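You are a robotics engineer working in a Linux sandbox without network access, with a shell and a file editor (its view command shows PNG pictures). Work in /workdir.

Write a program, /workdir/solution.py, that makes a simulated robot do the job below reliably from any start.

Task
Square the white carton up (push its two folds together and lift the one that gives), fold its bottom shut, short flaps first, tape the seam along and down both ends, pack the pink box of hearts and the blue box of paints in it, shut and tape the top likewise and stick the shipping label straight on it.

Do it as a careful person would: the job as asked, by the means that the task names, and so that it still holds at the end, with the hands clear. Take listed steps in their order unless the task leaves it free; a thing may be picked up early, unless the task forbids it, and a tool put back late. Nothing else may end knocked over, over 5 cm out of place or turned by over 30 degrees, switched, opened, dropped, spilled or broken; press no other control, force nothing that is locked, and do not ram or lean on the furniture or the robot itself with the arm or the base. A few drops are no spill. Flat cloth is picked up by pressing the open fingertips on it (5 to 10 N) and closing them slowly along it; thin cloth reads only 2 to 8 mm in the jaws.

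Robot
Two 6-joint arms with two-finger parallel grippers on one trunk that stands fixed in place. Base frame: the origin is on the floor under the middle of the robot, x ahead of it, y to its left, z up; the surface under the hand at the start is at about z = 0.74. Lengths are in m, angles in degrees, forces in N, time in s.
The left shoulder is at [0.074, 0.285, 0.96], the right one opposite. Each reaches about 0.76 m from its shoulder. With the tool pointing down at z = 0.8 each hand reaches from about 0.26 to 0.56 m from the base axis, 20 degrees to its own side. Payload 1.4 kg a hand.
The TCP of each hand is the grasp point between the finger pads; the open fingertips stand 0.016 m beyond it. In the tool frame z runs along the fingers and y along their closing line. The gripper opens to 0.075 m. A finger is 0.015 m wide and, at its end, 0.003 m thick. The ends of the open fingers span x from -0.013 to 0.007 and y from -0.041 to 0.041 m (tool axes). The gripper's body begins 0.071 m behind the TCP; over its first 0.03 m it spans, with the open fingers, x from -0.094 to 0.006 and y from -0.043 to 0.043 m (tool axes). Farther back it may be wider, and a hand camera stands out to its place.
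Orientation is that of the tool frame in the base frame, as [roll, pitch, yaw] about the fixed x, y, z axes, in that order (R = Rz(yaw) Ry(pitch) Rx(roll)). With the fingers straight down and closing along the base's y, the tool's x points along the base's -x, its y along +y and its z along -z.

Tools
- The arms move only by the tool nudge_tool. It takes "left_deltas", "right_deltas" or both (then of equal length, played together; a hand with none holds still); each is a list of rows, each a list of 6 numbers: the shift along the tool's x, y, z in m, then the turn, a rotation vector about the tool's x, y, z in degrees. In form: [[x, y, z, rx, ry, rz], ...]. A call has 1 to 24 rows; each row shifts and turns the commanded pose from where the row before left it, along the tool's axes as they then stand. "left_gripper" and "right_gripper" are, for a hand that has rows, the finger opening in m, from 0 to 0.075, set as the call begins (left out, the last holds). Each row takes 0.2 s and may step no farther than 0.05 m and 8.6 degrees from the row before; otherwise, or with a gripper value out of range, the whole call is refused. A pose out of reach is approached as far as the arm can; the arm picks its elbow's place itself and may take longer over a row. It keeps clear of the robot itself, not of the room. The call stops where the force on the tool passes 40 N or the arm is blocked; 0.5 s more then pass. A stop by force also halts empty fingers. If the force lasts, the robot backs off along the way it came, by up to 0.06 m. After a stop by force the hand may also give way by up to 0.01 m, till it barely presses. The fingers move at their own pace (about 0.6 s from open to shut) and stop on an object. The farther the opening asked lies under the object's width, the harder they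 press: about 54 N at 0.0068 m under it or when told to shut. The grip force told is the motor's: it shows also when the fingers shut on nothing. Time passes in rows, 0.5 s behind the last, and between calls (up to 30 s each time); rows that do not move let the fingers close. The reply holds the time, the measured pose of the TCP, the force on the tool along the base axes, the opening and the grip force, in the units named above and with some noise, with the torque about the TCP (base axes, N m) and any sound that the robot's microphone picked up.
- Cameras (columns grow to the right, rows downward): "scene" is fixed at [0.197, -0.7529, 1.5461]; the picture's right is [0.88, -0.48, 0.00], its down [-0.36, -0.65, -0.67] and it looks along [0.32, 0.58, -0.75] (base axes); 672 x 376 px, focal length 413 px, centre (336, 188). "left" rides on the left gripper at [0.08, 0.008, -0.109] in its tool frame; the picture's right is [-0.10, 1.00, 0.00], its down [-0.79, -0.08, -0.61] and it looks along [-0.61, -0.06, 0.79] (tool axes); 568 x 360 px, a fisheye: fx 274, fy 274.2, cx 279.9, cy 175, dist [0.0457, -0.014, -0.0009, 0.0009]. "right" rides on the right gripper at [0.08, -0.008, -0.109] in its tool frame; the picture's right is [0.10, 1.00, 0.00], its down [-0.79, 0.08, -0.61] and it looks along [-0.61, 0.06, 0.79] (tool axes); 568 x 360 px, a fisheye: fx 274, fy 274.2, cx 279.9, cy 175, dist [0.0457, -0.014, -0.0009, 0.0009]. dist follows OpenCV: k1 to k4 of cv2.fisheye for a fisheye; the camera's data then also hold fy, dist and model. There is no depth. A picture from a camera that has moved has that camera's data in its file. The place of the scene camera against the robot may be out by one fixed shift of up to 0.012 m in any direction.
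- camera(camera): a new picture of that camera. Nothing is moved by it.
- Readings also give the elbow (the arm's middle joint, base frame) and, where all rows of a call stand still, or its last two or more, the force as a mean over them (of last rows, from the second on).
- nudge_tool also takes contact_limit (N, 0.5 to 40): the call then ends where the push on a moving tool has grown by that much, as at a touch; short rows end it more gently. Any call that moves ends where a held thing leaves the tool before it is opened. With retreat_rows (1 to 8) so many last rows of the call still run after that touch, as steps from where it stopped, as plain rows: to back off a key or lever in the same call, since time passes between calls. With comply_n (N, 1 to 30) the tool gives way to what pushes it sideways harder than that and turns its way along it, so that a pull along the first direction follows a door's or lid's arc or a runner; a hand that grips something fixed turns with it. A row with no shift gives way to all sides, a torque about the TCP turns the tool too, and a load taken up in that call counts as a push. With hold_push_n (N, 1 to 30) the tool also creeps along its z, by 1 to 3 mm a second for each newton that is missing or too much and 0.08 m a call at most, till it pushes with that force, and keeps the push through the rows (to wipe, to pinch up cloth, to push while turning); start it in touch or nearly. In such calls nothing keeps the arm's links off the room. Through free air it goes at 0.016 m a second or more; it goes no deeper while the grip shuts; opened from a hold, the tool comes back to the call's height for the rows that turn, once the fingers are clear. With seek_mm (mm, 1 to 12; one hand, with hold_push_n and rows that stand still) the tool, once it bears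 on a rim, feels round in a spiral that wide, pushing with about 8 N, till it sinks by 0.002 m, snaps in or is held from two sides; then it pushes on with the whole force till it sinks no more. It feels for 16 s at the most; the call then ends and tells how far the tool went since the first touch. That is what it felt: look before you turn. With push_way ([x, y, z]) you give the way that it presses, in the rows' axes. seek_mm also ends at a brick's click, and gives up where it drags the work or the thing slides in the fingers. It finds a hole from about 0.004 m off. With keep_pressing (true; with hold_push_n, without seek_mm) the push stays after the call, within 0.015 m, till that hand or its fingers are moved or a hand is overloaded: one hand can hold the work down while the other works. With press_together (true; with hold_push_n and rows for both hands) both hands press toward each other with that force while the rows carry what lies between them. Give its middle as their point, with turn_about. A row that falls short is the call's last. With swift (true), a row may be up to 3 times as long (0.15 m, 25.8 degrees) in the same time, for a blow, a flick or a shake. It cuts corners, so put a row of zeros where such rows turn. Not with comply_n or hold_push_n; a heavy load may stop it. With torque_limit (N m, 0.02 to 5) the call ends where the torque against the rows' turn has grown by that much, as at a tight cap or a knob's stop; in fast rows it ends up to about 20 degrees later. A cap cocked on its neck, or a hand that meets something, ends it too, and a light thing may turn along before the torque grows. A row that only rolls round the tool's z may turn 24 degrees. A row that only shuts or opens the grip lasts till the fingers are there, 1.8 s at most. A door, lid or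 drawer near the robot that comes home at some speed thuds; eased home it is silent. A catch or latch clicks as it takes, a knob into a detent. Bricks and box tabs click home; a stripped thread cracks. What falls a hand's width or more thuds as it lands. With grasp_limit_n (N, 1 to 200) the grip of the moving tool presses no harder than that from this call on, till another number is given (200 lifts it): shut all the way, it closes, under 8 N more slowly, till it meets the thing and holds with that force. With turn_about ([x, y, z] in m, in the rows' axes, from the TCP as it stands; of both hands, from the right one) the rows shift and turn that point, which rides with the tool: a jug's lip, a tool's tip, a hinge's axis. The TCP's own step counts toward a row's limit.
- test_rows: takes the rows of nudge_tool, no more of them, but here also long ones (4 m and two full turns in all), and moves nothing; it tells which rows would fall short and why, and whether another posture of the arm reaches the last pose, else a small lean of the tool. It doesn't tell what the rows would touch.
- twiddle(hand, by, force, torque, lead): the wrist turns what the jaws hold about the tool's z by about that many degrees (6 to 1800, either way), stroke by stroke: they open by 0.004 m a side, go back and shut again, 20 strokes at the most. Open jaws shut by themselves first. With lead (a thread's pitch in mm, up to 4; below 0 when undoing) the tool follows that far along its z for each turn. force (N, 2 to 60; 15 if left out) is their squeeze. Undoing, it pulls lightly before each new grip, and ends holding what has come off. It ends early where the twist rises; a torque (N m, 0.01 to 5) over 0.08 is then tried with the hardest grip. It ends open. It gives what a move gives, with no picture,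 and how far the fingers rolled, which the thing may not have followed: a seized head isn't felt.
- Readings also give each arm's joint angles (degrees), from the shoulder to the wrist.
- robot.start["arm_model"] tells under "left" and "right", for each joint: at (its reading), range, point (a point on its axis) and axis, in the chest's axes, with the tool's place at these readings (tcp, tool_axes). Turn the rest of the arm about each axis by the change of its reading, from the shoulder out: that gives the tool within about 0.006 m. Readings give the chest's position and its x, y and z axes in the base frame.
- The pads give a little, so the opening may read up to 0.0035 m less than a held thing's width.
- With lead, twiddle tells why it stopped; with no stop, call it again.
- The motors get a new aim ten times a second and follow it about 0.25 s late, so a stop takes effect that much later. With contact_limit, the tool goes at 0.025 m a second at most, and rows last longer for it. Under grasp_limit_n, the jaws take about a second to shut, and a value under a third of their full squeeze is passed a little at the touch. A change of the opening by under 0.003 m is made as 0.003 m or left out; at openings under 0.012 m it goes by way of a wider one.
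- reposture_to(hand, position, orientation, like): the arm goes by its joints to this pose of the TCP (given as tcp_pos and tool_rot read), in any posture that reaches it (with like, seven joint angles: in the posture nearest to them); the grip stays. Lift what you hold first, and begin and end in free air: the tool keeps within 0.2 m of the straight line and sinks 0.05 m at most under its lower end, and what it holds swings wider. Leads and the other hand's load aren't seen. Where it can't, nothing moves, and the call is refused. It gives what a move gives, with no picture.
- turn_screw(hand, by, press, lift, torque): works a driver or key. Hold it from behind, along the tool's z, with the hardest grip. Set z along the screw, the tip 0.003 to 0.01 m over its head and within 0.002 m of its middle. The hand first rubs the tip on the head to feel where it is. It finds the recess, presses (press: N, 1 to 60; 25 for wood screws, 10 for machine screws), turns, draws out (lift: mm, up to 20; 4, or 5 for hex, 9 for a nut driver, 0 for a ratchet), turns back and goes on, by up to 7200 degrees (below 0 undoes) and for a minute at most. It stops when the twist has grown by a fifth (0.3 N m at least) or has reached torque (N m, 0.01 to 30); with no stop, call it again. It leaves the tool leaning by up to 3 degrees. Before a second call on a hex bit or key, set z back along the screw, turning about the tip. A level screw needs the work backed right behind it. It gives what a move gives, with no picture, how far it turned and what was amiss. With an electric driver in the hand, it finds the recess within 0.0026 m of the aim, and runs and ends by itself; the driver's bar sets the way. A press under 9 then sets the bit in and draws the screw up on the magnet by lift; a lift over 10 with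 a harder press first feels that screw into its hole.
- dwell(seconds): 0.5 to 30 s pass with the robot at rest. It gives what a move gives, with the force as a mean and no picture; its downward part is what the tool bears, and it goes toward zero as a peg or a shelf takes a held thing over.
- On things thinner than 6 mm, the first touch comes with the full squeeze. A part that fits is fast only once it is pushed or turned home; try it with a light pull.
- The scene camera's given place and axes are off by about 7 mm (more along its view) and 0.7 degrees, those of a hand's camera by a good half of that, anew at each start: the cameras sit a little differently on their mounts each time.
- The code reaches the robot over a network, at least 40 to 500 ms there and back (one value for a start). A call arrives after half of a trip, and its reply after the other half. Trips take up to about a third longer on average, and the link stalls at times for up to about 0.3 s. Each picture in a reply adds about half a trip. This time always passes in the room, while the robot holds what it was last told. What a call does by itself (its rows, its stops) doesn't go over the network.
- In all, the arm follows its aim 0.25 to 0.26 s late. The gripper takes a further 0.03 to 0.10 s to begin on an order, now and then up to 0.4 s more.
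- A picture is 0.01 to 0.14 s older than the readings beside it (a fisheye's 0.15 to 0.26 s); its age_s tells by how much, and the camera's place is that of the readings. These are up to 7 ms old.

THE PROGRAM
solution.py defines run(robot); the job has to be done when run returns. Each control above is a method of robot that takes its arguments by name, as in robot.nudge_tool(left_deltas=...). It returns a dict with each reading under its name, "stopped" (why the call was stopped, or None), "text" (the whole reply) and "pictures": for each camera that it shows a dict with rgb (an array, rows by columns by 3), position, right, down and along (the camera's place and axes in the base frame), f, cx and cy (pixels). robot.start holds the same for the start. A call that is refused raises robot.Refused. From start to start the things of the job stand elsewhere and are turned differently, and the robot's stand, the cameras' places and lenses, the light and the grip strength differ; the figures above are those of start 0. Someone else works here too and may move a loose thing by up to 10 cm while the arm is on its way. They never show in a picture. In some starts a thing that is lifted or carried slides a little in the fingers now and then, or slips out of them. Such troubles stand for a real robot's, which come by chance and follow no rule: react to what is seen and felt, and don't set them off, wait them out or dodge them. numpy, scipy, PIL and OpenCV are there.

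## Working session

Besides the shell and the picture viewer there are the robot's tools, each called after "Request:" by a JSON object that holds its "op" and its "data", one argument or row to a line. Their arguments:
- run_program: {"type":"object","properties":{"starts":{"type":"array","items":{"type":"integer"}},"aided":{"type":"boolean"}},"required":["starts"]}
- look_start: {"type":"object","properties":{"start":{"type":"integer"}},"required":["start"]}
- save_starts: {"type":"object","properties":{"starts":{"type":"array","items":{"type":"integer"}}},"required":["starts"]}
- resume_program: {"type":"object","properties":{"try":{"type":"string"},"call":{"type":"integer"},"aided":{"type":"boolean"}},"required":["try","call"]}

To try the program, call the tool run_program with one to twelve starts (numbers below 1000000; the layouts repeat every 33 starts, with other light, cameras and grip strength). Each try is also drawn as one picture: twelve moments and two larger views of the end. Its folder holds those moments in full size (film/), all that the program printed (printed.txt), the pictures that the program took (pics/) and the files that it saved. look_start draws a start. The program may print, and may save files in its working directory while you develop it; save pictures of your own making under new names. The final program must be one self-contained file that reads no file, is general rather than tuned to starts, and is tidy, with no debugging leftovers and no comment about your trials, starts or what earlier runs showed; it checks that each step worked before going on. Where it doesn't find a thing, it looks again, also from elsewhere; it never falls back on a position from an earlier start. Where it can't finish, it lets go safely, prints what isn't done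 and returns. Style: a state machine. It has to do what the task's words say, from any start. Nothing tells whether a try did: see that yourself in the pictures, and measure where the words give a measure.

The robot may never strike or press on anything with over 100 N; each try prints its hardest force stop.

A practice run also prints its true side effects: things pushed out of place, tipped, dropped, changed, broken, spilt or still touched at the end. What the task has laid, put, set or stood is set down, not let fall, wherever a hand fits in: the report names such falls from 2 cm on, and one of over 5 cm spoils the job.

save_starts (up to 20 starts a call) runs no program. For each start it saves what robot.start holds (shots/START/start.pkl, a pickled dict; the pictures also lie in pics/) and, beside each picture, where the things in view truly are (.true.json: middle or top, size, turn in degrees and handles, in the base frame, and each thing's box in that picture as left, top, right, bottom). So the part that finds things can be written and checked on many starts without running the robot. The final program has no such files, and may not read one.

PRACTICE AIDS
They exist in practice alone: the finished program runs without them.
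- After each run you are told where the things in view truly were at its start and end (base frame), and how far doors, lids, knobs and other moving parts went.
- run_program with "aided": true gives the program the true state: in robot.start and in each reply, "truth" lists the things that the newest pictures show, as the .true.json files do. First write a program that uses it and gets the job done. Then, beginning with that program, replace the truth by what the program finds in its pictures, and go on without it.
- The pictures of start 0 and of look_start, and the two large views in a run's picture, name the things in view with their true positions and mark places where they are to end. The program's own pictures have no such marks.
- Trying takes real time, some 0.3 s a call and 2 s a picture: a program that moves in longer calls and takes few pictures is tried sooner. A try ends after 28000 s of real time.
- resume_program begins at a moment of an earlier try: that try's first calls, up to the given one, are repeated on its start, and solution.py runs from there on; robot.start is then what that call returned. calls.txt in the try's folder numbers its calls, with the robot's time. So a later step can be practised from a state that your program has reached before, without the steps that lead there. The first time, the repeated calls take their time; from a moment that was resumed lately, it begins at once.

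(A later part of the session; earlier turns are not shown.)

```bash
cd /workdir; cat src/e_things.py src/z_job.py dev.py ed.py ov.py
```

```text
# ---------------------------------------------------------------- the things

LENGTH, WIDTH, HEIGHT, CARD = 0.2, 0.14, 0.1, 0.0035
LONG_FLAP, SHORT_FLAP = 0.07, 0.066
SHEET = vec(LENGTH + WIDTH, HEIGHT + 2 * LONG_FLAP, 0.011)
BOXES = {'pink box': (vec(0.115, 0.055, 0.04), 'red'), 'blue box': (vec(0.12, 0.048, 0.035), 'blue')}
LABEL = vec(0.1, 0.06, 0)
FEEDER = vec(0.12, 0.118, 0.075)
FEEDER_BEHIND_LABEL = 0.033

# The gun's frame has its origin where the handle is gripped, x toward the roller and z up as it lies.
GUN_HEIGHT = TABLE + 0.029
GUN_ROLLER, GUN_ROLL = vec(0.192, -0.029, 0), vec(0.088, 0.0275, 0)
GUN_FACES = np.vstack([box_faces((-0.1, -0.0105, -0.015), (0.027, 0.0105, 0.015)),
                       disc_faces(GUN_ROLL + 0.025 * Z, 0.037)])


def block_at(place, size, shift=ZERO):
    """The block of a thing that stands on the table."""
    return Block(at_height(place, TABLE + size[2] / 2) + turn(Z, place[2]) @ shift, size, place[2])


def anywhere(points):
    return (np.abs(points[..., 1] + 0.1) < 0.65) & (points[..., 0] < 0.78)


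def near(place, distance):
    return lambda points: norm(points[..., :2] - place[:2]) < distance


def sheet_shape(place):
    return posed(box_faces((*-SHEET[:2] / 2, TABLE + 0.001), (*SHEET[:2] / 2, TABLE + 0.009)), place)


def find_sheet(views, allowed):
    """The flat carton's middle, and the bearing from its short upper panel to its long one."""
    guess = search(views, [('white', TABLE + 0.008, rectangle(*SHEET[:2], 0.03))], 0.25, allowed)
    found = fit(sheet_shape, guess, (0.01, 0.01, 4), views, 'white')
    slit = np.array([(u, w * side, TABLE + 0.008) for u in np.linspace(-0.036, -0.024, 9)
                     for w in np.linspace(0.06, 0.11, 10) for side in (1, -1)])
    darkness = []
    for bearing in (0, 180):
        points = posed(slit, found.state + bearing * Z)
        shades = [view.sample(view.rgb, view.project(points))[view.shows(points), 1] for view in views]
        darkness.append(np.mean([1 - np.percentile(s, 15) / np.percentile(s, 85) for s in shades if len(s) > 40] or 0))
    found.state[2] = wrap(found.state[2] + 180 * np.argmax(darkness))
    return found


def box_shape(name, base=TABLE):
    size = BOXES[name][0]
    return lambda place: posed(box_faces((*-size[:2] / 2, base), (*size[:2] / 2, base + size[2])), place)


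def find_box(name, views, allowed):
    size, colour = BOXES[name]

    def border(along, across):
        return rectangle(*size[:2] + 0.004, 0.03)(along, across) - 2 * within(along, across, *size[:2] - 0.012)

    layers = [(colour, TABLE + size[2] - 0.002, border), ('white', TABLE + size[2], rectangle(*size[:2] - 0.014, 0.008))]
    return fit(box_shape(name), search(views, layers, 0.1, allowed), (0.008, 0.008, 8), views, colour)


def gun_shape(place):
    return posed(GUN_FACES + GUN_HEIGHT * Z, place)


def find_gun(views, allowed):
    def core(along, across):
        radius = np.hypot(along - GUN_ROLL[0], across - GUN_ROLL[1])
        return 2.0 * (radius < 0.036) - (radius < 0.054)

    layers = [('red', GUN_HEIGHT + 0.026, core),
              ('red', GUN_HEIGHT + 0.012, lambda along, across: rectangle(0.12, 0.026)(along + 0.038, across))]
    return fit(gun_shape, search(views, layers, 0.15, allowed, range(0, 360, 5)), (0.008, 0.008, 5), views, 'red')


def label_shape(z):
    return lambda place: posed(box_faces((*-LABEL[:2] / 2, z), (*LABEL[:2] / 2, z))[-1:], place)


def find_label(views, allowed):
    """The label on its feeder: its middle, and the bearing from its free end into the feeder."""
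    z = TABLE + FEEDER[2]

    def surround(along, across):
        return within(along - FEEDER_BEHIND_LABEL, across, *FEEDER[1::-1]) - 2.0 * within(along, across, *LABEL[:2])

    layers = [('white', z, rectangle(*LABEL[:2])), ('dark', z, surround)]
    return fit(label_shape(z), search(views, layers, 0.12, allowed, range(-75, 76, 5)), (0.008, 0.008, 6), views, 'white')


def find_table(views):
    """Where the wooden table begins ahead of the robot, and where it ends on the left."""
    grid = table_grid(TABLE, 0.004)
    warmth, weight = fused(views, lambda view: view.rgb @ np.float32([1, 0, -0.6]), grid)
    xs, ys = grid[0, :, 0], grid[:, 0, 1]
    ahead = np.median(warmth[np.abs(ys + 0.1) < 0.45], 0)
    front = xs[2 + np.argmax((ahead[4:] - ahead[:-4]) * (xs[2:-2] < 0.42) * (xs[2:-2] > 0.14))]
    redness = fused(views, lambda view: view.rgb @ np.float32([1, -1, 0]), grid)[0]
    across = np.median(redness[:, np.abs(xs - front - 0.17) < 0.15], 1)
    return front, ys[3 + np.argmax((across[:-6] - across[6:]) * (ys[3:-3] > 0.25))]


def find_leaflet(marks, things):
    """A block round the marks that stand above the table and belong to none of the things."""
    above = (marks[:, 2] > TABLE + 0.02) & (marks[:, 2] < TABLE + 0.2) & (np.abs(marks[:, 0] - 0.72) < 0.2)
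    marks = marks[above & (np.abs(marks[:, 1] + 0.2) < 0.45) & np.all([b.distance(marks) > 0.03 for b in things], 0)]
    for reach in (0.3, 0.28):
        marks = marks[norm((marks - np.median(marks, 0)) * vec(2.5, 1, 0)) < reach]
    bearing = -np.degrees(np.linalg.lstsq(np.c_[marks[:, 1:], np.ones(len(marks))], marks[:, 0], rcond=None)[0][0])
    low, high = np.percentile(marks @ turn(Z, bearing), [2, 98], axis=0) + np.outer([-1, 1], vec(0.025, 0.05, 0))
    return Block(at_height(turn(Z, bearing) @ (low + high) / 2, TABLE), at_height(high - low, 0.54), bearing)


# ---------------------------------------------------------------- the job

# Poses (x, y, z, bearing, tilt, roll) of the left and right hand from which the table is first looked over.
SURVEY = [((0.36, 0.23, 0.90, -80, 5, -90), (0.31, -0.19, 0.90, -60, 30, -65)),
          ((0.44, -0.05, 0.95, -5, 35, 45), (0.36, -0.46, 0.90, -35, 10, -45)),
          ((0.42, 0.24, 0.91, 35, 40, 90), (0.45, -0.10, 1.00, 70, 35, 35)),
          ((0.50, 0.25, 0.98, -20, 20, 40), (0.47, -0.43, 0.93, 35, 30, 100)),
          ((0.34, 0.37, 0.88, -55, 5, -65), (0.48, -0.20, 0.94, -10, 15, 45)),
          ((0.49, 0.19, 0.94, -50, 40, -60), (0.47, -0.44, 0.94, -65, 30, 25)),
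          ((0.28, 0.11, 0.92, -60, 30, -70), (0.48, -0.16, 0.90, 20, 35, 95)),
          ((0.44, 0.20, 0.99, 35, 30, -30), (0.45, -0.51, 0.92, -60, 20, 20)),
          ((0.47, 0.23, 0.91, 35, 5, -35), (0.44, -0.59, 0.95, -30, 25, 55))]


def pose_aim(pose):
    return Aim(vec(*pose[:3]), tool(*pose[3:]))


class Job:
    def __init__(self, robot):
        self.rig = Rig(robot)
        self.left, self.right = self.rig.left, self.rig.right

    def survey(self):
        rig, views = self.rig, []
        rig.obstacles['unknown'] = Block(vec(0.6, 0, TABLE), vec(0.9, 2, 0.18))
        for poses in SURVEY:
            rig.travel(*map(pose_aim, poses))
            views += [rig.look('left'), rig.look('right')]
        views.append(rig.look('scene'))
        self.views = views
        self.marks = calibrate(rig, views)
        del rig.obstacles['unknown']
        return None

    def enter(self, state):
        return getattr(self, state)()

    def work(self, state='survey'):
        while state:
            state = self.enter(state)


def run(robot):
    Job(robot).work()
"dev harness: logs, pickles the job at each state, resumes"
import prog,pickle,sys,os,copy,traceback
from prog import *
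np.set_printoptions(precision=3,suppress=True,linewidth=200)
S=dict(n=0,truth={},job=None,fresh={},t=0)
def log(*a):
    with open('log.txt','a') as f: print(*a,file=f)
def brief(T):
    o=[]
    for n,t in T.items():
        if 'now' in t and n.startswith('white'):
            w=n.split()
            if len(w)>4 and abs(t['now'])<1.5: continue
            if len(w)==4 and w[2]!='back': continue
            o.append(w[2][0].upper()+(w[3][0] if len(w)>4 else 'W')+'=%.0f'%t['now'])
    s=' '.join(sorted(o,key=lambda a:(a[1],a[0])))
    if 'white carton' in T: t=T['white carton'];s+=" |%d %d %d"%tuple(round(x*1e3) for x in t['centre'])+f" y{t['yaw']:.0f} t{t['tilt']}"
    return s
def push(a):
    "force at the aim point, from the joints' deflection"
    rd=inverse(a.side,*a.reading)[0];tau=STIFFNESS*(inverse(a.side,*a.command)[0]-rd-a.friction*a.sense)-a.work_torque(a.q,None)
    Jp=jacobian(a.side,a.q,a.point(a.aim.at))[:3];w=1/np.array([0.4,1.0,1.2,0.15,0.1,0.1])
    return np.linalg.lstsq(Jp.T*w[:,None],tau*w,rcond=None)[0]
def where():
    fr=[f for f in traceback.extract_stack() if f.filename.endswith(('prog.py','solution.py')) and f.name not in('call','send','move','travel','grip','look','work','enter','run','after_stop','<lambda>','<listcomp>')]
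    return '/'.join(f.name for f in fr[-2:])+':%d'%fr[-1].lineno if fr else ''
class Robot:
    def __init__(s,r): s.r=r;s.start=r.start;s.Refused=r.Refused;s.see(r.start)
    def see(s,reply):
        if 'truth' in reply:
            S['fresh']={t['name']:t for t in reply['truth']};S['truth'].update(S['fresh'])
    def __getattr__(s,name):
        def f(**k):
            try: reply=getattr(s.r,name)(**k)
            except s.r.Refused as e: log('REFUSED',e);raise
            S['n']+=1;s.see(reply);S['t']=reply.get('time_s',S['t']);S['hands']=[h for h in SIDES if h+'_deltas' in k]
            if name=='camera': log(f"#{S['n']} pic {k['camera']} {where()}")
            return reply
        return f
_call=Rig.call;_send=Rig.send
def call(rig,control,**k):
    reply=_call(rig,control,**k)
    S.setdefault('odd',[]).extend(l[:150] for l in reply['text'].split('\n') if not l.startswith(('left_','right_','time_s','chest','left joints','right joints','stops so')))
    return reply
def send(rig,poses,jaws,**k):
    r=_send(rig,poses,jaws,**k);o=[]
    for h in poses:
        a=rig.arms[h];A=a.aim
        o.append(f"{h[0]} e{((a.point(A.at)-A.p)*1000).round().astype(int).tolist()} {norm(turn_between(A.R,a.R)):.0f}d F{push(a).round().astype(int).tolist()} g{a.gap*1e3:.0f}".replace(', ',' '))
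    odd=S.pop('odd',[])
    log(f"#{S['n']} {S['t']:.0f}s {where()}",' '.join(o),brief(S['fresh']),*(['>>',odd] if odd else []))
    return r
Rig.call=call;Rig.send=send
_look=Rig.look
def look(rig,camera):
    v=_look(rig,camera);v.n=S['n'];v.truth=dict(S['fresh'])
    c=copy.copy(v);c.rgb=cv2.imencode('.png',v.rgb)[1];c.free=cv2.imencode('.png',v.free)[1]
    with open('views.pkl','ab') as f: pickle.dump(c,f)
    return v
Rig.look=look
def views(run):
    out=[]
    with open(f'/workdir/runs/{run}/views.pkl','rb') as f:
        while True:
            try: v=pickle.load(f)
            except EOFError: return out
            v.rgb=cv2.imdecode(v.rgb,-1);v.free=cv2.imdecode(v.free,-1);out.append(v)
def save(job,state):
    r=job.rig.robot;job.rig.robot=None
    pickle.dump((job,state,S['truth']),open(f"job_{S['n']}.pkl",'wb'));job.rig.robot=r
def load(run,n=None):
    import glob
    if n is None: n=max(int(f.split('_')[-1][:-4]) for f in glob.glob(f'/workdir/runs/{run}/job_*.pkl'))
    return pickle.load(open(f'/workdir/runs/{run}/job_{n}.pkl','rb'))
class Halt(BaseException): pass
def go(robot,resume=None,stop=None,state=None,then=None,cls=None):
    cls=cls or Job;r=Robot(robot)
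    if resume:
        job,st,T=load(*resume);job.__class__=cls;job.rig.robot=r;S['n']=resume[1];S['truth']={**T,**S['truth']};state=state or st
    else: job=cls(r)
    S['job']=job;_enter=cls.enter
    def enter(self,st):
        save(self,st);msg=f"== #{S['n']} {S['t']:.0f}s {st}";log(msg)
        if st==stop: raise Halt
        try: return _enter(self,st)
        except Setback as e: log('!! SETBACK',where(),e,'line',traceback.extract_tb(e.__traceback__)[-1].lineno);raise
    cls.enter=enter
    try: job.work(state or 'survey');save(job,None)
    except Halt: pass
    except Exception: log(traceback.format_exc());print(traceback.format_exc()[-700:]);save(job,None);return
    if then: then(job);save(job,None)
def sub(f,a,b,n=1):
    f='/workdir/src/'+[x for x in __import__('os').listdir('/workdir/src') if x.startswith(f)][0];s=open(f).read();assert s.count(a)>=1,(f,a);open(f,'w').write(s.replace(a,b) if n==0 else s.replace(a,b,n))
def put(f,name,text):
    "replaces the function or method of that name"
    import re
    f='/workdir/src/'+[x for x in __import__('os').listdir('/workdir/src') if x.startswith(f)][0];L=open(f).read().split('\n')
    i=[k for k,l in enumerate(L) if re.match(r'\s*(def|class) '+name+r'[(:]',l)];assert len(i)==1,(name,i);i=i[0];ind=len(L[i])-len(L[i].lstrip());j=i+1
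    while j<len(L) and (not L[j].strip() or len(L[j])-len(L[j].lstrip())>ind): j+=1
    while not L[j-1].strip(): j-=1
    new=text.strip('\n').split('\n') if text else []
    if not new:
        while j<len(L) and not L[j].strip(): j+=1
    open(f,'w').write('\n'.join(L[:i]+new+L[j:]))
from dev import *
def ortho(V,z,step=0.002):
    g=table_grid(z,step);tot=np.zeros(g.shape,np.float32);w=np.zeros(g.shape[:2],np.float32)
    for v in V:
        px=v.project(g);s=v.sample(v.free,px)*np.float32(unit(v.position-g)[...,2]**2);tot+=s[...,None]*v.sample(v.rgb,px);w+=s
    return (tot/np.maximum(w,1e-3)[...,None])[...,::-1].astype(np.uint8)
def up(im): return np.ascontiguousarray(np.swapaxes(im,0,1)[::-1,::-1])
def like(V,c,z,step=0.002): return cv2.cvtColor((fused(V,c,table_grid(z,step))[0]*255).astype(np.uint8),cv2.COLOR_GRAY2BGR)
def overlay(v,shapes,scale=1.5,col=(0,200,0)):
    im=cv2.resize(v.rgb[...,::-1],None,fx=scale,fy=scale,interpolation=cv2.INTER_CUBIC)
    for f in shapes:
        p=edge_points(f,np.ceil(norm(np.roll(f,-1,1)-f).ravel()/0.005+1e-6).astype(int))[0]
        for u in v.project(p):
            if np.abs(u).max()<2000: cv2.circle(im,tuple(((u+0.5)*scale-0.5).round().astype(int)),0,col,-1)
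    cv2.putText(im,f"{getattr(v,'n','')} {v.camera}",(4,14),0,0.5,(0,255,255),1)
    return im
def tile(ims,cols=2,out='/workdir/v/m.png'):
    H=max(i.shape[0] for i in ims);W=max(i.shape[1] for i in ims);ims=[cv2.copyMakeBorder(i,0,H-i.shape[0],0,W-i.shape[1],0) for i in ims]
    while len(ims)%cols: ims.append(np.zeros_like(ims[0]))
    cv2.imwrite(out,np.vstack([np.hstack(ims[i:i+cols]) for i in range(0,len(ims),cols)]))
```

```bash
cd /workdir; cat steps.py; grep -n "def mkvb" -A25 exp.py; grep -n "def square" -A50 exp.py
```

```text
from ctl import *
U=P(0,-1,0)
def ways(*a): return {h:[x[h] for x in a] for h in SIDE}
def clamp(m,u,th,beta,roll,out=0.0,F=0):
    v=np.cross(Z,u);o={};b=np.radians(beta);a=np.radians(th)
    for h in SIDE:
        n=u*SIDE[h];e=v*np.cos(a)-Z*np.sin(a)
        R=frame(n*np.cos(b)+e*np.sin(b),x=e*np.cos(b)-n*np.sin(b))@Rz(-SIDE[h]*roll)
        o[h]=Aim(m-n*(0.104+out),R,TIP,n*F+Z*0.35*(F>0))
    return o
def shove(b,m,u,m2,u2):
    k=(75,38,20)
    b.travel(**clamp(m+Z*0.02,u,*k,0.04),grip={'left':0.0,'right':0.0})
    b.move(**clamp(m,u,*k,0.01));b.move(**clamp(m,u,*k,0,5),gain=0)
    b.move(**clamp(m2,u2,*k,0,5),gain=0,step=0.015,tag='drag')
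    b.move(**clamp(m2,u2,*k,0.025),free=True)
def flip(b,m,u,top=0.895):
    K=lambda t: (48+14*t,15,-20+152*t)
    b.travel(**clamp(m+Z*0.01,u,50,25,-10,0.025),grip={'left':0.0,'right':0.0},tag='pre')
    b.move(2,**clamp(m,u,*K(0),0.01),tag='near')
    b.move(**clamp(m,u,*K(0),0.0,3),gain=0,tag='touch')
    b.move(**clamp(m,u,*K(0),0.0,7),gain=0,tag='clamp')
    w=np.linalg.norm(b.left.point()-b.right.point())/2-0.104;hi=m*[1,1,0]+Z*top;lo=hi+Z*(0.812-top)
    b.move(**clamp(hi,u,*K(0),w,7),gain=0,step=0.015,tag='lift')
    for T in np.linspace(0,1,21)[1:].reshape(4,5):
        b.move(**ways(*[clamp(hi,u,*K(t),w,7) for t in T]),gain=0,tag='turned')
    b.snap('scene')
    b.move(**clamp(lo+Z*0.015,u,*K(1),w,7),gain=0,step=0.015,tag='low')
    b.move(**clamp(lo-Z*0.008,u,*K(1),w,7),gain=0,tag='down')
    b.move(**clamp(lo,u,*K(1),0.01),free=True,tag='ease')
    b.move(**ways(clamp(lo,u,*K(1),0.03),clamp(lo+Z*0.05,u,62,28,100,0.05),clamp(lo+Z*0.10,u,70,40,20,0.07)),free=True,tag='off');b.snap('scene')
def outward(h,p,az,tilt):
    d=unit((p-P(0.06,0.3*SIDE[h],0))*[1,1,0]);return rv(np.cross(d,Z)*np.radians(tilt))@tool(az,0)
def pick(b,look,top):
    for attempt in range(3):
        p,az=look();a=Aim(P(p[0],p[1],top-0.004),tool(az,0),O3)
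        b.travel(left=a.by(Z*0.07).but(R=outward('left',p,az,6)),grip={'left':0.075});b.move(left=a.by(Z*0.035))
        if np.linalg.norm((look()[0]-p)[:2])<0.006: break
    b.move(2,left=a,tag='at')
    print(b.grip(left=0.0,limit=15))
    b.left.weight=0.7;b.move(left=a.by(Z*0.06).but(R=outward('left',p,az,6)),free=True,tag='up')
def put(b,p,az,top):
    a=Aim(P(p[0],p[1],top-0.004),tool(az,0),O3)
    b.travel(left=a.by(Z*0.06));b.move(left=a.by(Z*0.01));b.move(left=a,gain=0,tag='put');b.left.weight=0
    b.grip(left=0.075);b.move(left=a.by(Z*0.07),free=True)
def pack(b,c,u,top):
    az=azim(u);v=np.cross(Z,u);p=c*[1,1,0]-u*0.022
    A=lambda z,t,lean: Aim(p+Z*z,outward('left',p,0,t)@tool(0,0).T@tool(az,-lean),O3)
    b.travel(left=[Aim(P(0.36,0.25,0.965),tool(az/2,15),O3),A(0.965,20,0)]);b.move(left=A(0.965,20,0),tag='over');b.snap('left')
    b.move(left=[A(0.92,12,0),A(0.88,6,2),A(top+0.03,1,7)],step=0.015,tag='in');b.move(left=A(top,1,7),gain=0,tag='down')
    b.left.weight=0;b.grip(left=min(0.075,b.left.gap+0.016));b.snap('left')
    b.move(left=[A(0.88,6,2),A(0.92,12,0),A(0.965,20,0)],step=0.02,free=True,tag='out')
OTHER={'left':'right','right':'left'}
def pad(R,d,gap): return TIP+P(0,np.sign(-d@R[:,1])*gap/2,0)
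def padpush(b,h,hinge,d,R,a1,gap=0.06,r=0.05,F=4.5,tag='p'):
    AT=pad(R,d,gap);o=OTHER[h];hold=b.arms[o].aim
    def at(a,r,F=0):
        a=np.radians(a);return Aim(hinge+r*(np.sin(a)*d+np.cos(a)*Z),R,AT,F*(np.cos(a)*d-np.sin(a)*Z))
    b.move(**{h:Aim(hinge-d*0.02+Z*0.052,R,AT)},grip={h:gap},tag=tag+'pre')
    for A in np.array_split(np.linspace(0,a1,13),3):
        b.move(**{h:[at(a,r,F*min(1,0.3+a/30)) for a in A],o:[hold.but(F=hold.F-d*3*np.clip(min(a/15,np.cos(np.radians(a))*1.2),0,1)) for a in A]},gain=0.3,tag=(tag,round(A[-1])))
    p=b.arms[h].point(AT)
    b.move(**{h:[Aim(p+Z*0.02,R,AT),Aim(p*[1,1,0]+Z*(hinge[2]+0.06),R,AT)],o:hold},free=True,tag=tag+'rel')
def shortflaps(b,where):
    c,u,v=where();phi=azim(u)
    RR=tool(phi+90,28);RL=rv(-v*np.radians(22))@tool(phi+90,20);far=c+u*0.102-Z*0.004;near=c-u*0.102-Z*0.004
    b.travel(right=Aim(far+Z*0.10,RR),left=Aim(near+Z*0.10-u*0.02,RL,pad(RL,u,0.06)),grip={'left':0.06,'right':0.06})
    b.move(2,right=Aim(far+Z*0.035,RR));print(b.grip(right=0.0))
    b.move(right=Aim(far+Z*0.035,RR,F=-Z*3),gain=0,tag='pinch')
    padpush(b,'left',near,u,RL,112,tag='near')
    c,u,v=where();near=c-u*0.102-Z*0.004;far=c+u*0.102-Z*0.004
    b.move(left=[Aim(near-u*0.04+Z*0.05,RL),Aim(near-u*0.025-Z*0.015,RL)],grip={'left':0.0},free=True)
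    b.move(left=Aim(near-u*0.004-Z*0.015,RL),tag='stop')
    b.move(right=Aim(far+Z*0.045,RR),gain=0,grip={'right':0.06},still=4)
    padpush(b,'right',far,-u,RR,112,tag='far')
    b.move(left=[Aim(near-u*0.03-Z*0.01,RL),Aim(near-u*0.05+Z*0.06,RL)],right=Aim(far+u*0.04+Z*0.09,RR),free=True,tag='off')
def rollaim(c,u,h,lam,g,ins=0.035,ip=0.014,z=0,F=0,soft=False,tilt=68):
    lam=max(lam,15*(h=='right'));s=SIDE[h];e=-s;v=np.cross(Z,u);R0=tool(azim(s*u)+0.15*lam*(h=='left'),tilt);R=rv(R0[:,2]*np.radians(lam))@R0
    d=ins/np.sin(np.radians(tilt));at=P(0.007,np.sign(-s*v@R0[:,1])*g/2,0.016-d)
    return Aim(c+e*u*0.1+s*v*(0.071-ip)+Z*(z-0.002+0.008*np.sin(np.radians(lam))),R,at,-Z*F,[Z] if soft else ())
def longflaps(b,where):
    c,u,v=where()
    A=lambda *a,**k: {h:rollaim(c,u,h,*a,**k) for h in SIDE}
    pre=A(0,0.05,ip=0.025,z=0.045)
    b.travel(**{h:a.back(0.075) for h,a in pre.items()},grip={h:0.05 for h in SIDE});b.move(**{h:a.back(0.06) for h,a in pre.items()},tag='pre')
    b.move(**pre,tag='in')
    b.move(**A(0,0.05,ip=0.025,F=3),gain=0.3)
    b.move(**A(0,0.05,ip=0.025,F=7,soft=True),tag='down',gain=0.5)
    b.move(**A(0,0.022,F=7,soft=True),grip={h:0.022 for h in SIDE},tag='close',gain=0.5)
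    for lam in (20,40,58,76): b.move(**A(lam,0.022,F=7,soft=True),tag=lam,gain=0.4)
    b.left.bias[:]=0
    b.move(left=A(45,0.03,F=4,soft=True)['left'],grip={'left':0.03},gain=0.3,tag='unroll')
    b.move(left=A(10,0.05,ip=0.03,z=0.005)['left'],grip={'left':0.05},gain=0.3,tag='unroll')
    b.move(left=Aim(c-u*0.06+v*0.04+Z*0.056,tool(azim(u),60,-16)),grip={'left':0.075},free=True,tag='up')
    c2,u2,v2=where();R=tool(azim(u2),55);p=c2-u2*0.03
    b.move(left=Aim(p+Z*0.054,R@Rz(-16)),gain=0.5,tag='over')
    for z,F,k in ((0.04,2,-6),(0.028,4,0)): b.move(left=Aim(p+Z*z,R@Rz(k),F=-Z*F),gain=0.5,tag=z)
    b.right.bias[:]=0
    b.move(right=A(76,0.034,F=2,soft=True)['right'],grip={'right':0.034},gain=0,tag='ropen')
    b.move(right=A(76,0.034,z=0.003)['right'].back(0.06),free=True,tag='rout')
    for z,F in ((0.016,8),(0.006,11)): b.move(left=Aim(p+Z*z,R,F=-Z*F),grip={'left':0.06},gain=0.5,tag=z)
    b.move(left=Aim(c2,R,F=-Z*11,soft=[Z]),grip={'left':0.045},gain=0.5)
    b.move(left=Aim(c2,R,F=-Z*15,soft=[Z]),gain=0.5,tag='hold')
def takegun(b,p2,yaw):
    G2=Rz(yaw);g=Aim(p2,grasp_rev(G2),O3);r=b.right
    b.travel(right=g.by(Z*0.1),grip={'right':0.06});b.move(right=g.by(Z*0.035));b.move(2,right=g,tag='rev')
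    print(b.grip(right=0.0,limit=200));r.weight=4.5;r.cg=g.R.T@G2@P(0.075,0.02,0)
    b.move(right=g.by(Z*0.12),free=True)
def putgun(b,p2,yaw):
    r=b.right;g=Aim(p2,grasp_rev(Rz(yaw)),O3)
    b.travel(right=g.by(Z*0.12));b.move(2,right=g.by(Z*0.012));r.weight=1;b.move(right=g,gain=0);r.weight=0
    b.grip(right=0.06);b.move(right=g.by(Z*0.1),free=True)
def tape(b,where):
    c,u,v=where();d=-u;r=b.right;l=b.left;z0=c[2];phi=azim(u)
    A=lambda a,z,g,F=O3,soft=(): gaim(c+u*a+Z*z,d,g,F,soft)
    rol=lambda: np.array([u,v,Z])@(r.point(RLR)-c)
    b.travel(right=A(0.2,0.03,-15));b.move(2,right=A(0.135,-0.05,-15),tag='pre')
    b.move(right=A(0.122,-0.05,-15))
    b.move(right=A(0.115,-0.05,-15,d*4),gain=0.3,tag='touch')
    for z in (-0.03,-0.014): b.move(right=A(0.115,z,-15,d*4,[u]),gain=0.5,tag=z)
    a=rol()[0]
    b.move(right=A(a,-0.012,-15,d*1.5),gain=0.5,tag='ease')
    for i in range(4):
        b.move(right=A(a,0.018,-15,Z*1),gain=0.7,tag='up')
        if rol()[2]>0.014: break
    b.move(right=A(a-0.02,0.018,-15,d*1),gain=0.5,tag='over')
    b.move(right=A(a-0.025,0.015,-15,-Z*10),gain=0.3,tag='on')
    b.move(right=A(0.06,0.015,-12,d*1.5-Z*10,[Z]),gain=0.5,tag='top')
    h=l.here();l.aim=h
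    W=[Aim(P(0.32,0.45,0.98),tool(25,40)),Aim(P(0.42,0.40,z0+0.25),tool(10,68)),Aim(c+P(0.05,0.16,0.26),tool(-30,68)),Aim(c-v*0.03+Z*0.13,tool(phi+42,52,-20)),Aim(c-v*0.035+Z*0.02,tool(phi+44,35,-32))]
    b.move(left=[h.by(Z*0.02),h.by(Z*0.04-u*0.15)],free=True)
    b.travel(left=W[0],grip={'left':0.04},tag='away')
    for a,g in ((0.03,-5),(-0.005,5),(-0.035,20),(-0.06,38),(-0.078,56),(-0.086,72)): b.move(right=A(a,0.015,g,d*1.5-Z*(10 if g<50 else 7),[Z]),gain=0.5,tag=a)
    b.travel(left=W[1:],tag='over')
    b.move(2,left=W[-1].by(-Z*0.02).but(F=-Z*14),gain=0.3,tag='hold')
    b.snap('scene')
    z1=rol()[2]
    for a in np.arange(-0.094,-0.132,-0.006):
        b.move(right=A(a,z1,72,d*1-Z*5),gain=0,tag=round(a,3))
        if rol()[2]<z1-0.005: break
    a=rol()[0]
    for z in (-0.005,-0.02,-0.035,-0.05,-0.058): b.move(right=A(a,z,72,-Z*1.5+u*4.5,[u]),gain=0.4,tag=z)
    b.move(right=A(rol()[0],-0.058,72),gain=0.3,tag='ease')
    b.travel(left=W[::-1],step=0.03,tag='away')
    a=rol()[0];b.heard=[]
    for g in (60,50,42,34,26):
        b.move(right=A(a-0.003,-0.058,g),gain=0.5,tag=g)
        if 'snap' in ''.join(b.heard): break
    b.move(right=[A(a-0.02,-0.05,g),A(a-0.02,0.06,g)],tag='off')
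    b.travel(right=[A(0,0.07,10),A(0.2,0.05,-10)])
2:def mkvb(c,yaw,g=0.045):
3-    u=Rz(yaw)[:,0]
4-    def vb(th,Ft=4,Fr=5,back=0):
5-        t=np.radians(th);tau=np.radians(min(45,90-th/2))
6-        bb=g*np.sin(tau)/np.sin(t);a=g*np.cos(tau)+bb*np.cos(t)
7-        C=P(0.102+0.14*np.cos(t),0.004+0.14*np.sin(t))
8-        m=C+(P(-a,0)-bb*P(np.cos(t),np.sin(t)))/2
9-        R=tool(yaw+180,np.degrees(tau),90)
10-        F=Ft*(-np.sin(t)*u+np.cos(t)*Z)-Fr*(np.cos(t)*u+np.sin(t)*Z)
11-        return loaded('right',tip(c+u*m[0]+Z*m[1]-back*R[:,2],R),F)
12-    return vb
13-def cpose(b):
14-    t=truth(b.last)['white carton'];return P(t['centre'][0],t['centre'][1],0.74),t['yaw']
15-def theta(b):
16-    T=truth(b.last)
17-    return 180-T['white carton back wall']['now'] if 'white carton back wall' in T else T['white carton left wall']['now']
18-def square(b,c,yaw):
19-    u=Rz(yaw)[:,0]
20-    RL=tool(yaw,38,-90);RR=tool(yaw+180,20)
21-    L=lambda du,z: tip(c+u*du+Z*z,RL)
22-    Rr=lambda du,z: tip(c+u*du+Z*z,RR)
23-    b.go(left=L(-0.125,0.06),right=Rr(0.26,0.08),grip={'left':0.0,'right':0.06})
24-    b.go(left=L(-0.115,0.0),right=Rr(0.258,0.003),still=3,step=0.02,tag='down')
25-    for F in (3,10,22):
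26-        b.go(left=loaded('left',L(-0.115,0.0),u*max(0,F-2)-Z*8),right=loaded('right',Rr(0.235,0.0),-u*F-Z*1),step=0.01,tag=F)
27-    for z in (0.01,0.02,0.03,0.04,0.05,0.06):
18:def square(b,c,yaw):
19-    u=Rz(yaw)[:,0]
20-    RL=tool(yaw,38,-90);RR=tool(yaw+180,20)
21-    L=lambda du,z: tip(c+u*du+Z*z,RL)
22-    Rr=lambda du,z: tip(c+u*du+Z*z,RR)
23-    b.go(left=L(-0.125,0.06),right=Rr(0.26,0.08),grip={'left':0.0,'right':0.06})
24-    b.go(left=L(-0.115,0.0),right=Rr(0.258,0.003),still=3,step=0.02,tag='down')
25-    for F in (3,10,22):
26-        b.go(left=loaded('left',L(-0.115,0.0),u*max(0,F-2)-Z*8),right=loaded('right',Rr(0.235,0.0),-u*F-Z*1),step=0.01,tag=F)
27-    for z in (0.01,0.02,0.03,0.04,0.05,0.06):
28-        b.go(right=loaded('right',Rr(0.235,z),-u*F),step=0.01,tag=z)
29-        if theta(b)>8: break
30-    for a,F in ((25,16),(40,10),(55,5),(70,3),(85,2)):
31-        r=0.125;s,cs=np.sin(np.radians(a)),np.cos(np.radians(a))
32-        b.go(left=loaded('left',L(-0.12,0.0),-Z*8),right=loaded('right',Rr(0.085+r*cs+0.015,r*s),-(u*cs+Z*s)*F),step=0.01,tag=a)
33-    return L,Rr
34-def grasp_rev(G,al):
35-    a=np.radians(al);gx,gz=G[:,0],G[:,2]
36-    return frame(-gz*np.cos(a)+gx*np.sin(a),x=gx*np.cos(a)+gz*np.sin(a))
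37-def gunframe(d,gam):
38-    g=np.radians(gam);gx=-Z*np.cos(g)-d*np.sin(g);gy=-d*np.cos(g)+Z*np.sin(g)
39-    return np.column_stack([gx,gy,np.cross(gx,gy)])
40-def jway(b,h,*poses,n=8):
41-    q0=ik(h,*b.cmd[h])[0];out=[]
42-    for p in poses:
43-        q1=ik(h,*p)[0] if isinstance(p,tuple) else np.asarray(p,float)
44-        out+=[fk(h,q0+(q1-q0)*i/n) for i in range(1,n+1)];q0=q1
45-    return out
46-def gun(b):
47-    t=truth(b.last).get('red tape gun');return t and (t['centre'],t['yaw'],t['tilt'],t.get('handles'))
48-RLR=grasp_rev(np.eye(3),20).T@P(0.219,-0.029,0)
49-CG=RLR*0.45
50-def gunat(p,d,gam,F=P(0,0,0),W=5.5):
51-    G=gunframe(d,gam);R=grasp_rev(G,20);pose=(p-R@RLR,R)
52-    q,m=ik('right',*pose)
53-    Wr=np.r_[F+W*Z,np.cross(R@RLR,F)+np.cross(R@CG,W*Z)]
54-    return fk('right',q+np.degrees(jac('right',q).T@Wr/KP))
55-def roller(b):
56-    p,R=b.pose('right');return p+R@RLR
57-def arc(h,d,a,r,R,F=0,hand=None):
58-    a=np.radians(a);pose=tip(h+r*(np.sin(a)*d+np.cos(a)*Z),R)
59-    return loaded(hand,pose,F*(np.cos(a)*d-np.sin(a)*Z)) if F else pose
60-SH={'left':P(0.06,0.3,0.96),'right':P(0.06,-0.3,0.96)}
61-def radial(h,p,tilt,roll=0,daz=0):
62-    d=np.asarray(p)-SH[h];return tool(np.degrees(np.arctan2(d[1],d[0]))+daz,tilt,roll)
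63-def cframe(b,end='bottom'):
64-    "centre of the rim, unit vector along the seam (left wall -> right wall), across (front -> back)"
65-    T=truth(b.last);g={k:T.get(f'white carton {k} {end} flap') for k in ('front','back','left','right')}
66-    pv={k:P(*t['pivot']) for k,t in g.items() if t}
67-    if 'front' in pv and 'back' in pv: c=(pv['front']+pv['back'])/2
68-    else: c=(pv['left']+pv['right'])/2+0.004*Z
```

```bash
cd /workdir; cat ctl.py | tail -40; cat t3.py offl.py; cat lg lp
```

```text
        return stopped
    def travel(s,**k): return s.move(**{**dict(free=True,by_joints=True,step=0.045,turn=8,still=3),**k})
    def grip(s,tag=None,limit=None,**g):
        s.send({h:[s.arms[h].cmd] for h in g},g,**({'grasp_limit_n':limit} if limit else {}));s.log()
        if tag: s.rep(tag,g)
        return [s.arms[h].gap for h in g]
    def rep(s,tag,hands=SIDE):
        o=[]
        for h in hands:
            a=s.arms[h];A=a.aim
            o.append(f"{h[0]} e{((a.point(A.at)-A.p)*1000).round().astype(int).tolist()} {np.degrees(np.linalg.norm(logR(A.R.T@a.R))):.0f}d F{a.push().round().astype(int).tolist()}".replace(', ',' '))
        print(f"#{s.n} {tag}",' '.join(o),brief(s.last))
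    def dwell(s,t):
        s.last=s.r.dwell(seconds=t)
        for a in s.arms.values(): a.read(s.last)
        s.log()
    def snap(s,*cams):
        for cam in cams:
            r=s.r.camera(camera=cam);pic=r['pictures'][cam]
            if 'truth' in r: s.last=dict(s.last,truth=r['truth'])
            s.log(dict({k:v for k,v in pic.items() if k!='rgb'},cam=cam))
        return pic
def grasp_rev(G,al=3):
    a=np.radians(al);gx,gz=G[:,0],G[:,2]
    return frame(-gz*np.cos(a)+gx*np.sin(a),x=gx*np.cos(a)+gz*np.sin(a))
def gunframe(d,gam):
    g=np.radians(gam);gx=-Z*np.cos(g)-d*np.sin(g);gy=-d*np.cos(g)+Z*np.sin(g)
    return np.column_stack([gx,gy,np.cross(gx,gy)])
RLR=grasp_rev(np.eye(3)).T@P(0.192,-0.029,0)
def gaim(p,d,gam,F=O3,soft=()): return Aim(p,grasp_rev(gunframe(d,gam)),RLR,np.asarray(F,float),soft)
def gun(b):
    t=truth(b.last).get('red tape gun');return t and (t['centre'],t['yaw'],t['tilt'],t.get('handles'))
def cframe(b,end='bottom',default=None):
    if DRY: return default[0],Rz(default[1])[:,0],Rz(default[1])[:,1]
    T=truth(b.last);g={k:T.get(f'white carton {k} {end} flap') for k in ('front','back','left','right')}
    pv={k:P(*t['pivot']) for k,t in g.items() if t}
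    c=(pv['front']+pv['back'])/2 if 'front' in pv and 'back' in pv else (pv['left']+pv['right'])/2+0.004*Z
    u=unit(P(*(g['back'] or g['front'])['axis'])*[1,1,0])
    if u[0]-u[1]<0: u=-u
    return c,u,np.cross(Z,u)
from ov import *
import time,sys
def truth_places(T):
    c=T['white carton'];tp={'sheet':vec(*(c['centre']+0.07*heading(c['yaw']))[:2],c['yaw'])}
    for n,k in(('pink box','pink box of hearts'),('blue box','blue box of paints'),('label','shipping label')): tp[n]=vec(*T[k]['centre'][:2],T[k]['yaw']+90)
    g=T['red tape gun'];tp['gun']=vec(*(g['centre']+turn(Z,g['yaw'])@vec(-0.057,-0.016,0))[:2],g['yaw']);return tp
def test(name,V,T):
    t=time.time();tp=truth_places(T)
    F={'sheet':find_sheet(V,anywhere),'gun':find_gun(V,anywhere),'label':find_label(V,anywhere)}
    for n in BOXES: F[n]=find_box(n,V,lambda p:anywhere(p)&~near(F['gun'].state,0.17)(p))
    k=['sheet','label','pink box','blue box'];A=np.array([F[n].state[:2]@[1,1j] for n in k]);B=np.array([tp[n][:2]@[1,1j] for n in k]);r=np.vdot(A-A.mean(),B-B.mean());sc=abs(r)/np.vdot(A-A.mean(),A-A.mean()).real;r/=abs(r)
    o=f'{name} {time.time()-t:.0f}s edge {find_table_edge(V):.2f} rot {np.angle(r,True):.1f} sc {sc:.3f}'
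    for n,f in F.items():
        e=((f.state[:2]@[1,1j]-A.mean())*r+B.mean()-tp[n][:2]@[1,1j])*np.exp(-1j*np.radians(tp[n][2]))*1e3
        o+=f" | {n[:3]} {e.real:.0f} {e.imag:.0f} {wrap(f.state[2]+np.angle(r,True)-tp[n][2],180 if 'box' in n else 360):.1f} s{f.support:.2f}"
    print(o);return F
if __name__=='__main__':
  if len(sys.argv)>1:
    for r in sys.argv[1:]:
        V=views(r)[:19];T={}
        for v in V: T.update(v.truth)
        job=Job.__new__(Job);job=load(r,0)[0];calibrate(job.rig,V);test(r,V,T)
  else:
    from offl import views57
    import prog;prog.Rig.look=__import__('dev')._look
    rng=np.random.default_rng(0)
    for s in(8,18,29):
        idx=[0,*(1+rng.choice(29,10,replace=False)),*(30+rng.choice(30,10,replace=False))]
        rig,V,D=views57(s,idx);calibrate(rig,V);T={}
        for d in D: T.update({t['name']:t for t in d['truth']})
        test(s,V,T)
"offline: a rig and views from a run's data.pkl"
from prog import *
import pickle,time
np.set_printoptions(precision=3,suppress=True,linewidth=200)
class Fake:
    def __init__(s,start): s.start=start
    def camera(s,camera): return {'pictures':{camera:s.pic}}
def views57(start,idx=None):
    D=pickle.load(open(f'runs/057_start{start}/data.pkl','rb'));rb=Fake(pickle.load(open(f'shots/{start}/start.pkl','rb')));rig=Rig(rb);V=[]
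    for i,d in enumerate(D):
        if idx is not None and i not in idx: continue
        for a in rig.arms.values(): a.read(d['last'])
        rb.pic=d['pic'];V.append(rig.look(d['h']))
    return rig,V,D
#!/bin/bash
# log of the last run (or run $3), from call $1 to call $2
d=${3:-$(ls runs | tail -1)}; awk -v a=${1:-0} -v b=${2:-99999} '{if($1 ~ /^#/) n=substr($1,2)+0; if(n>=a && n<=b && $2!="pic") print}' runs/$d/log.txt | cut -c1-${W:-190}
#!/bin/bash
# montage of the last $1 pictures of the last run
d=$(ls runs | tail -1); n=$1; shift; python3 mont.py $(ls runs/$d/pics/*.png | tail -$n) "$@"
```

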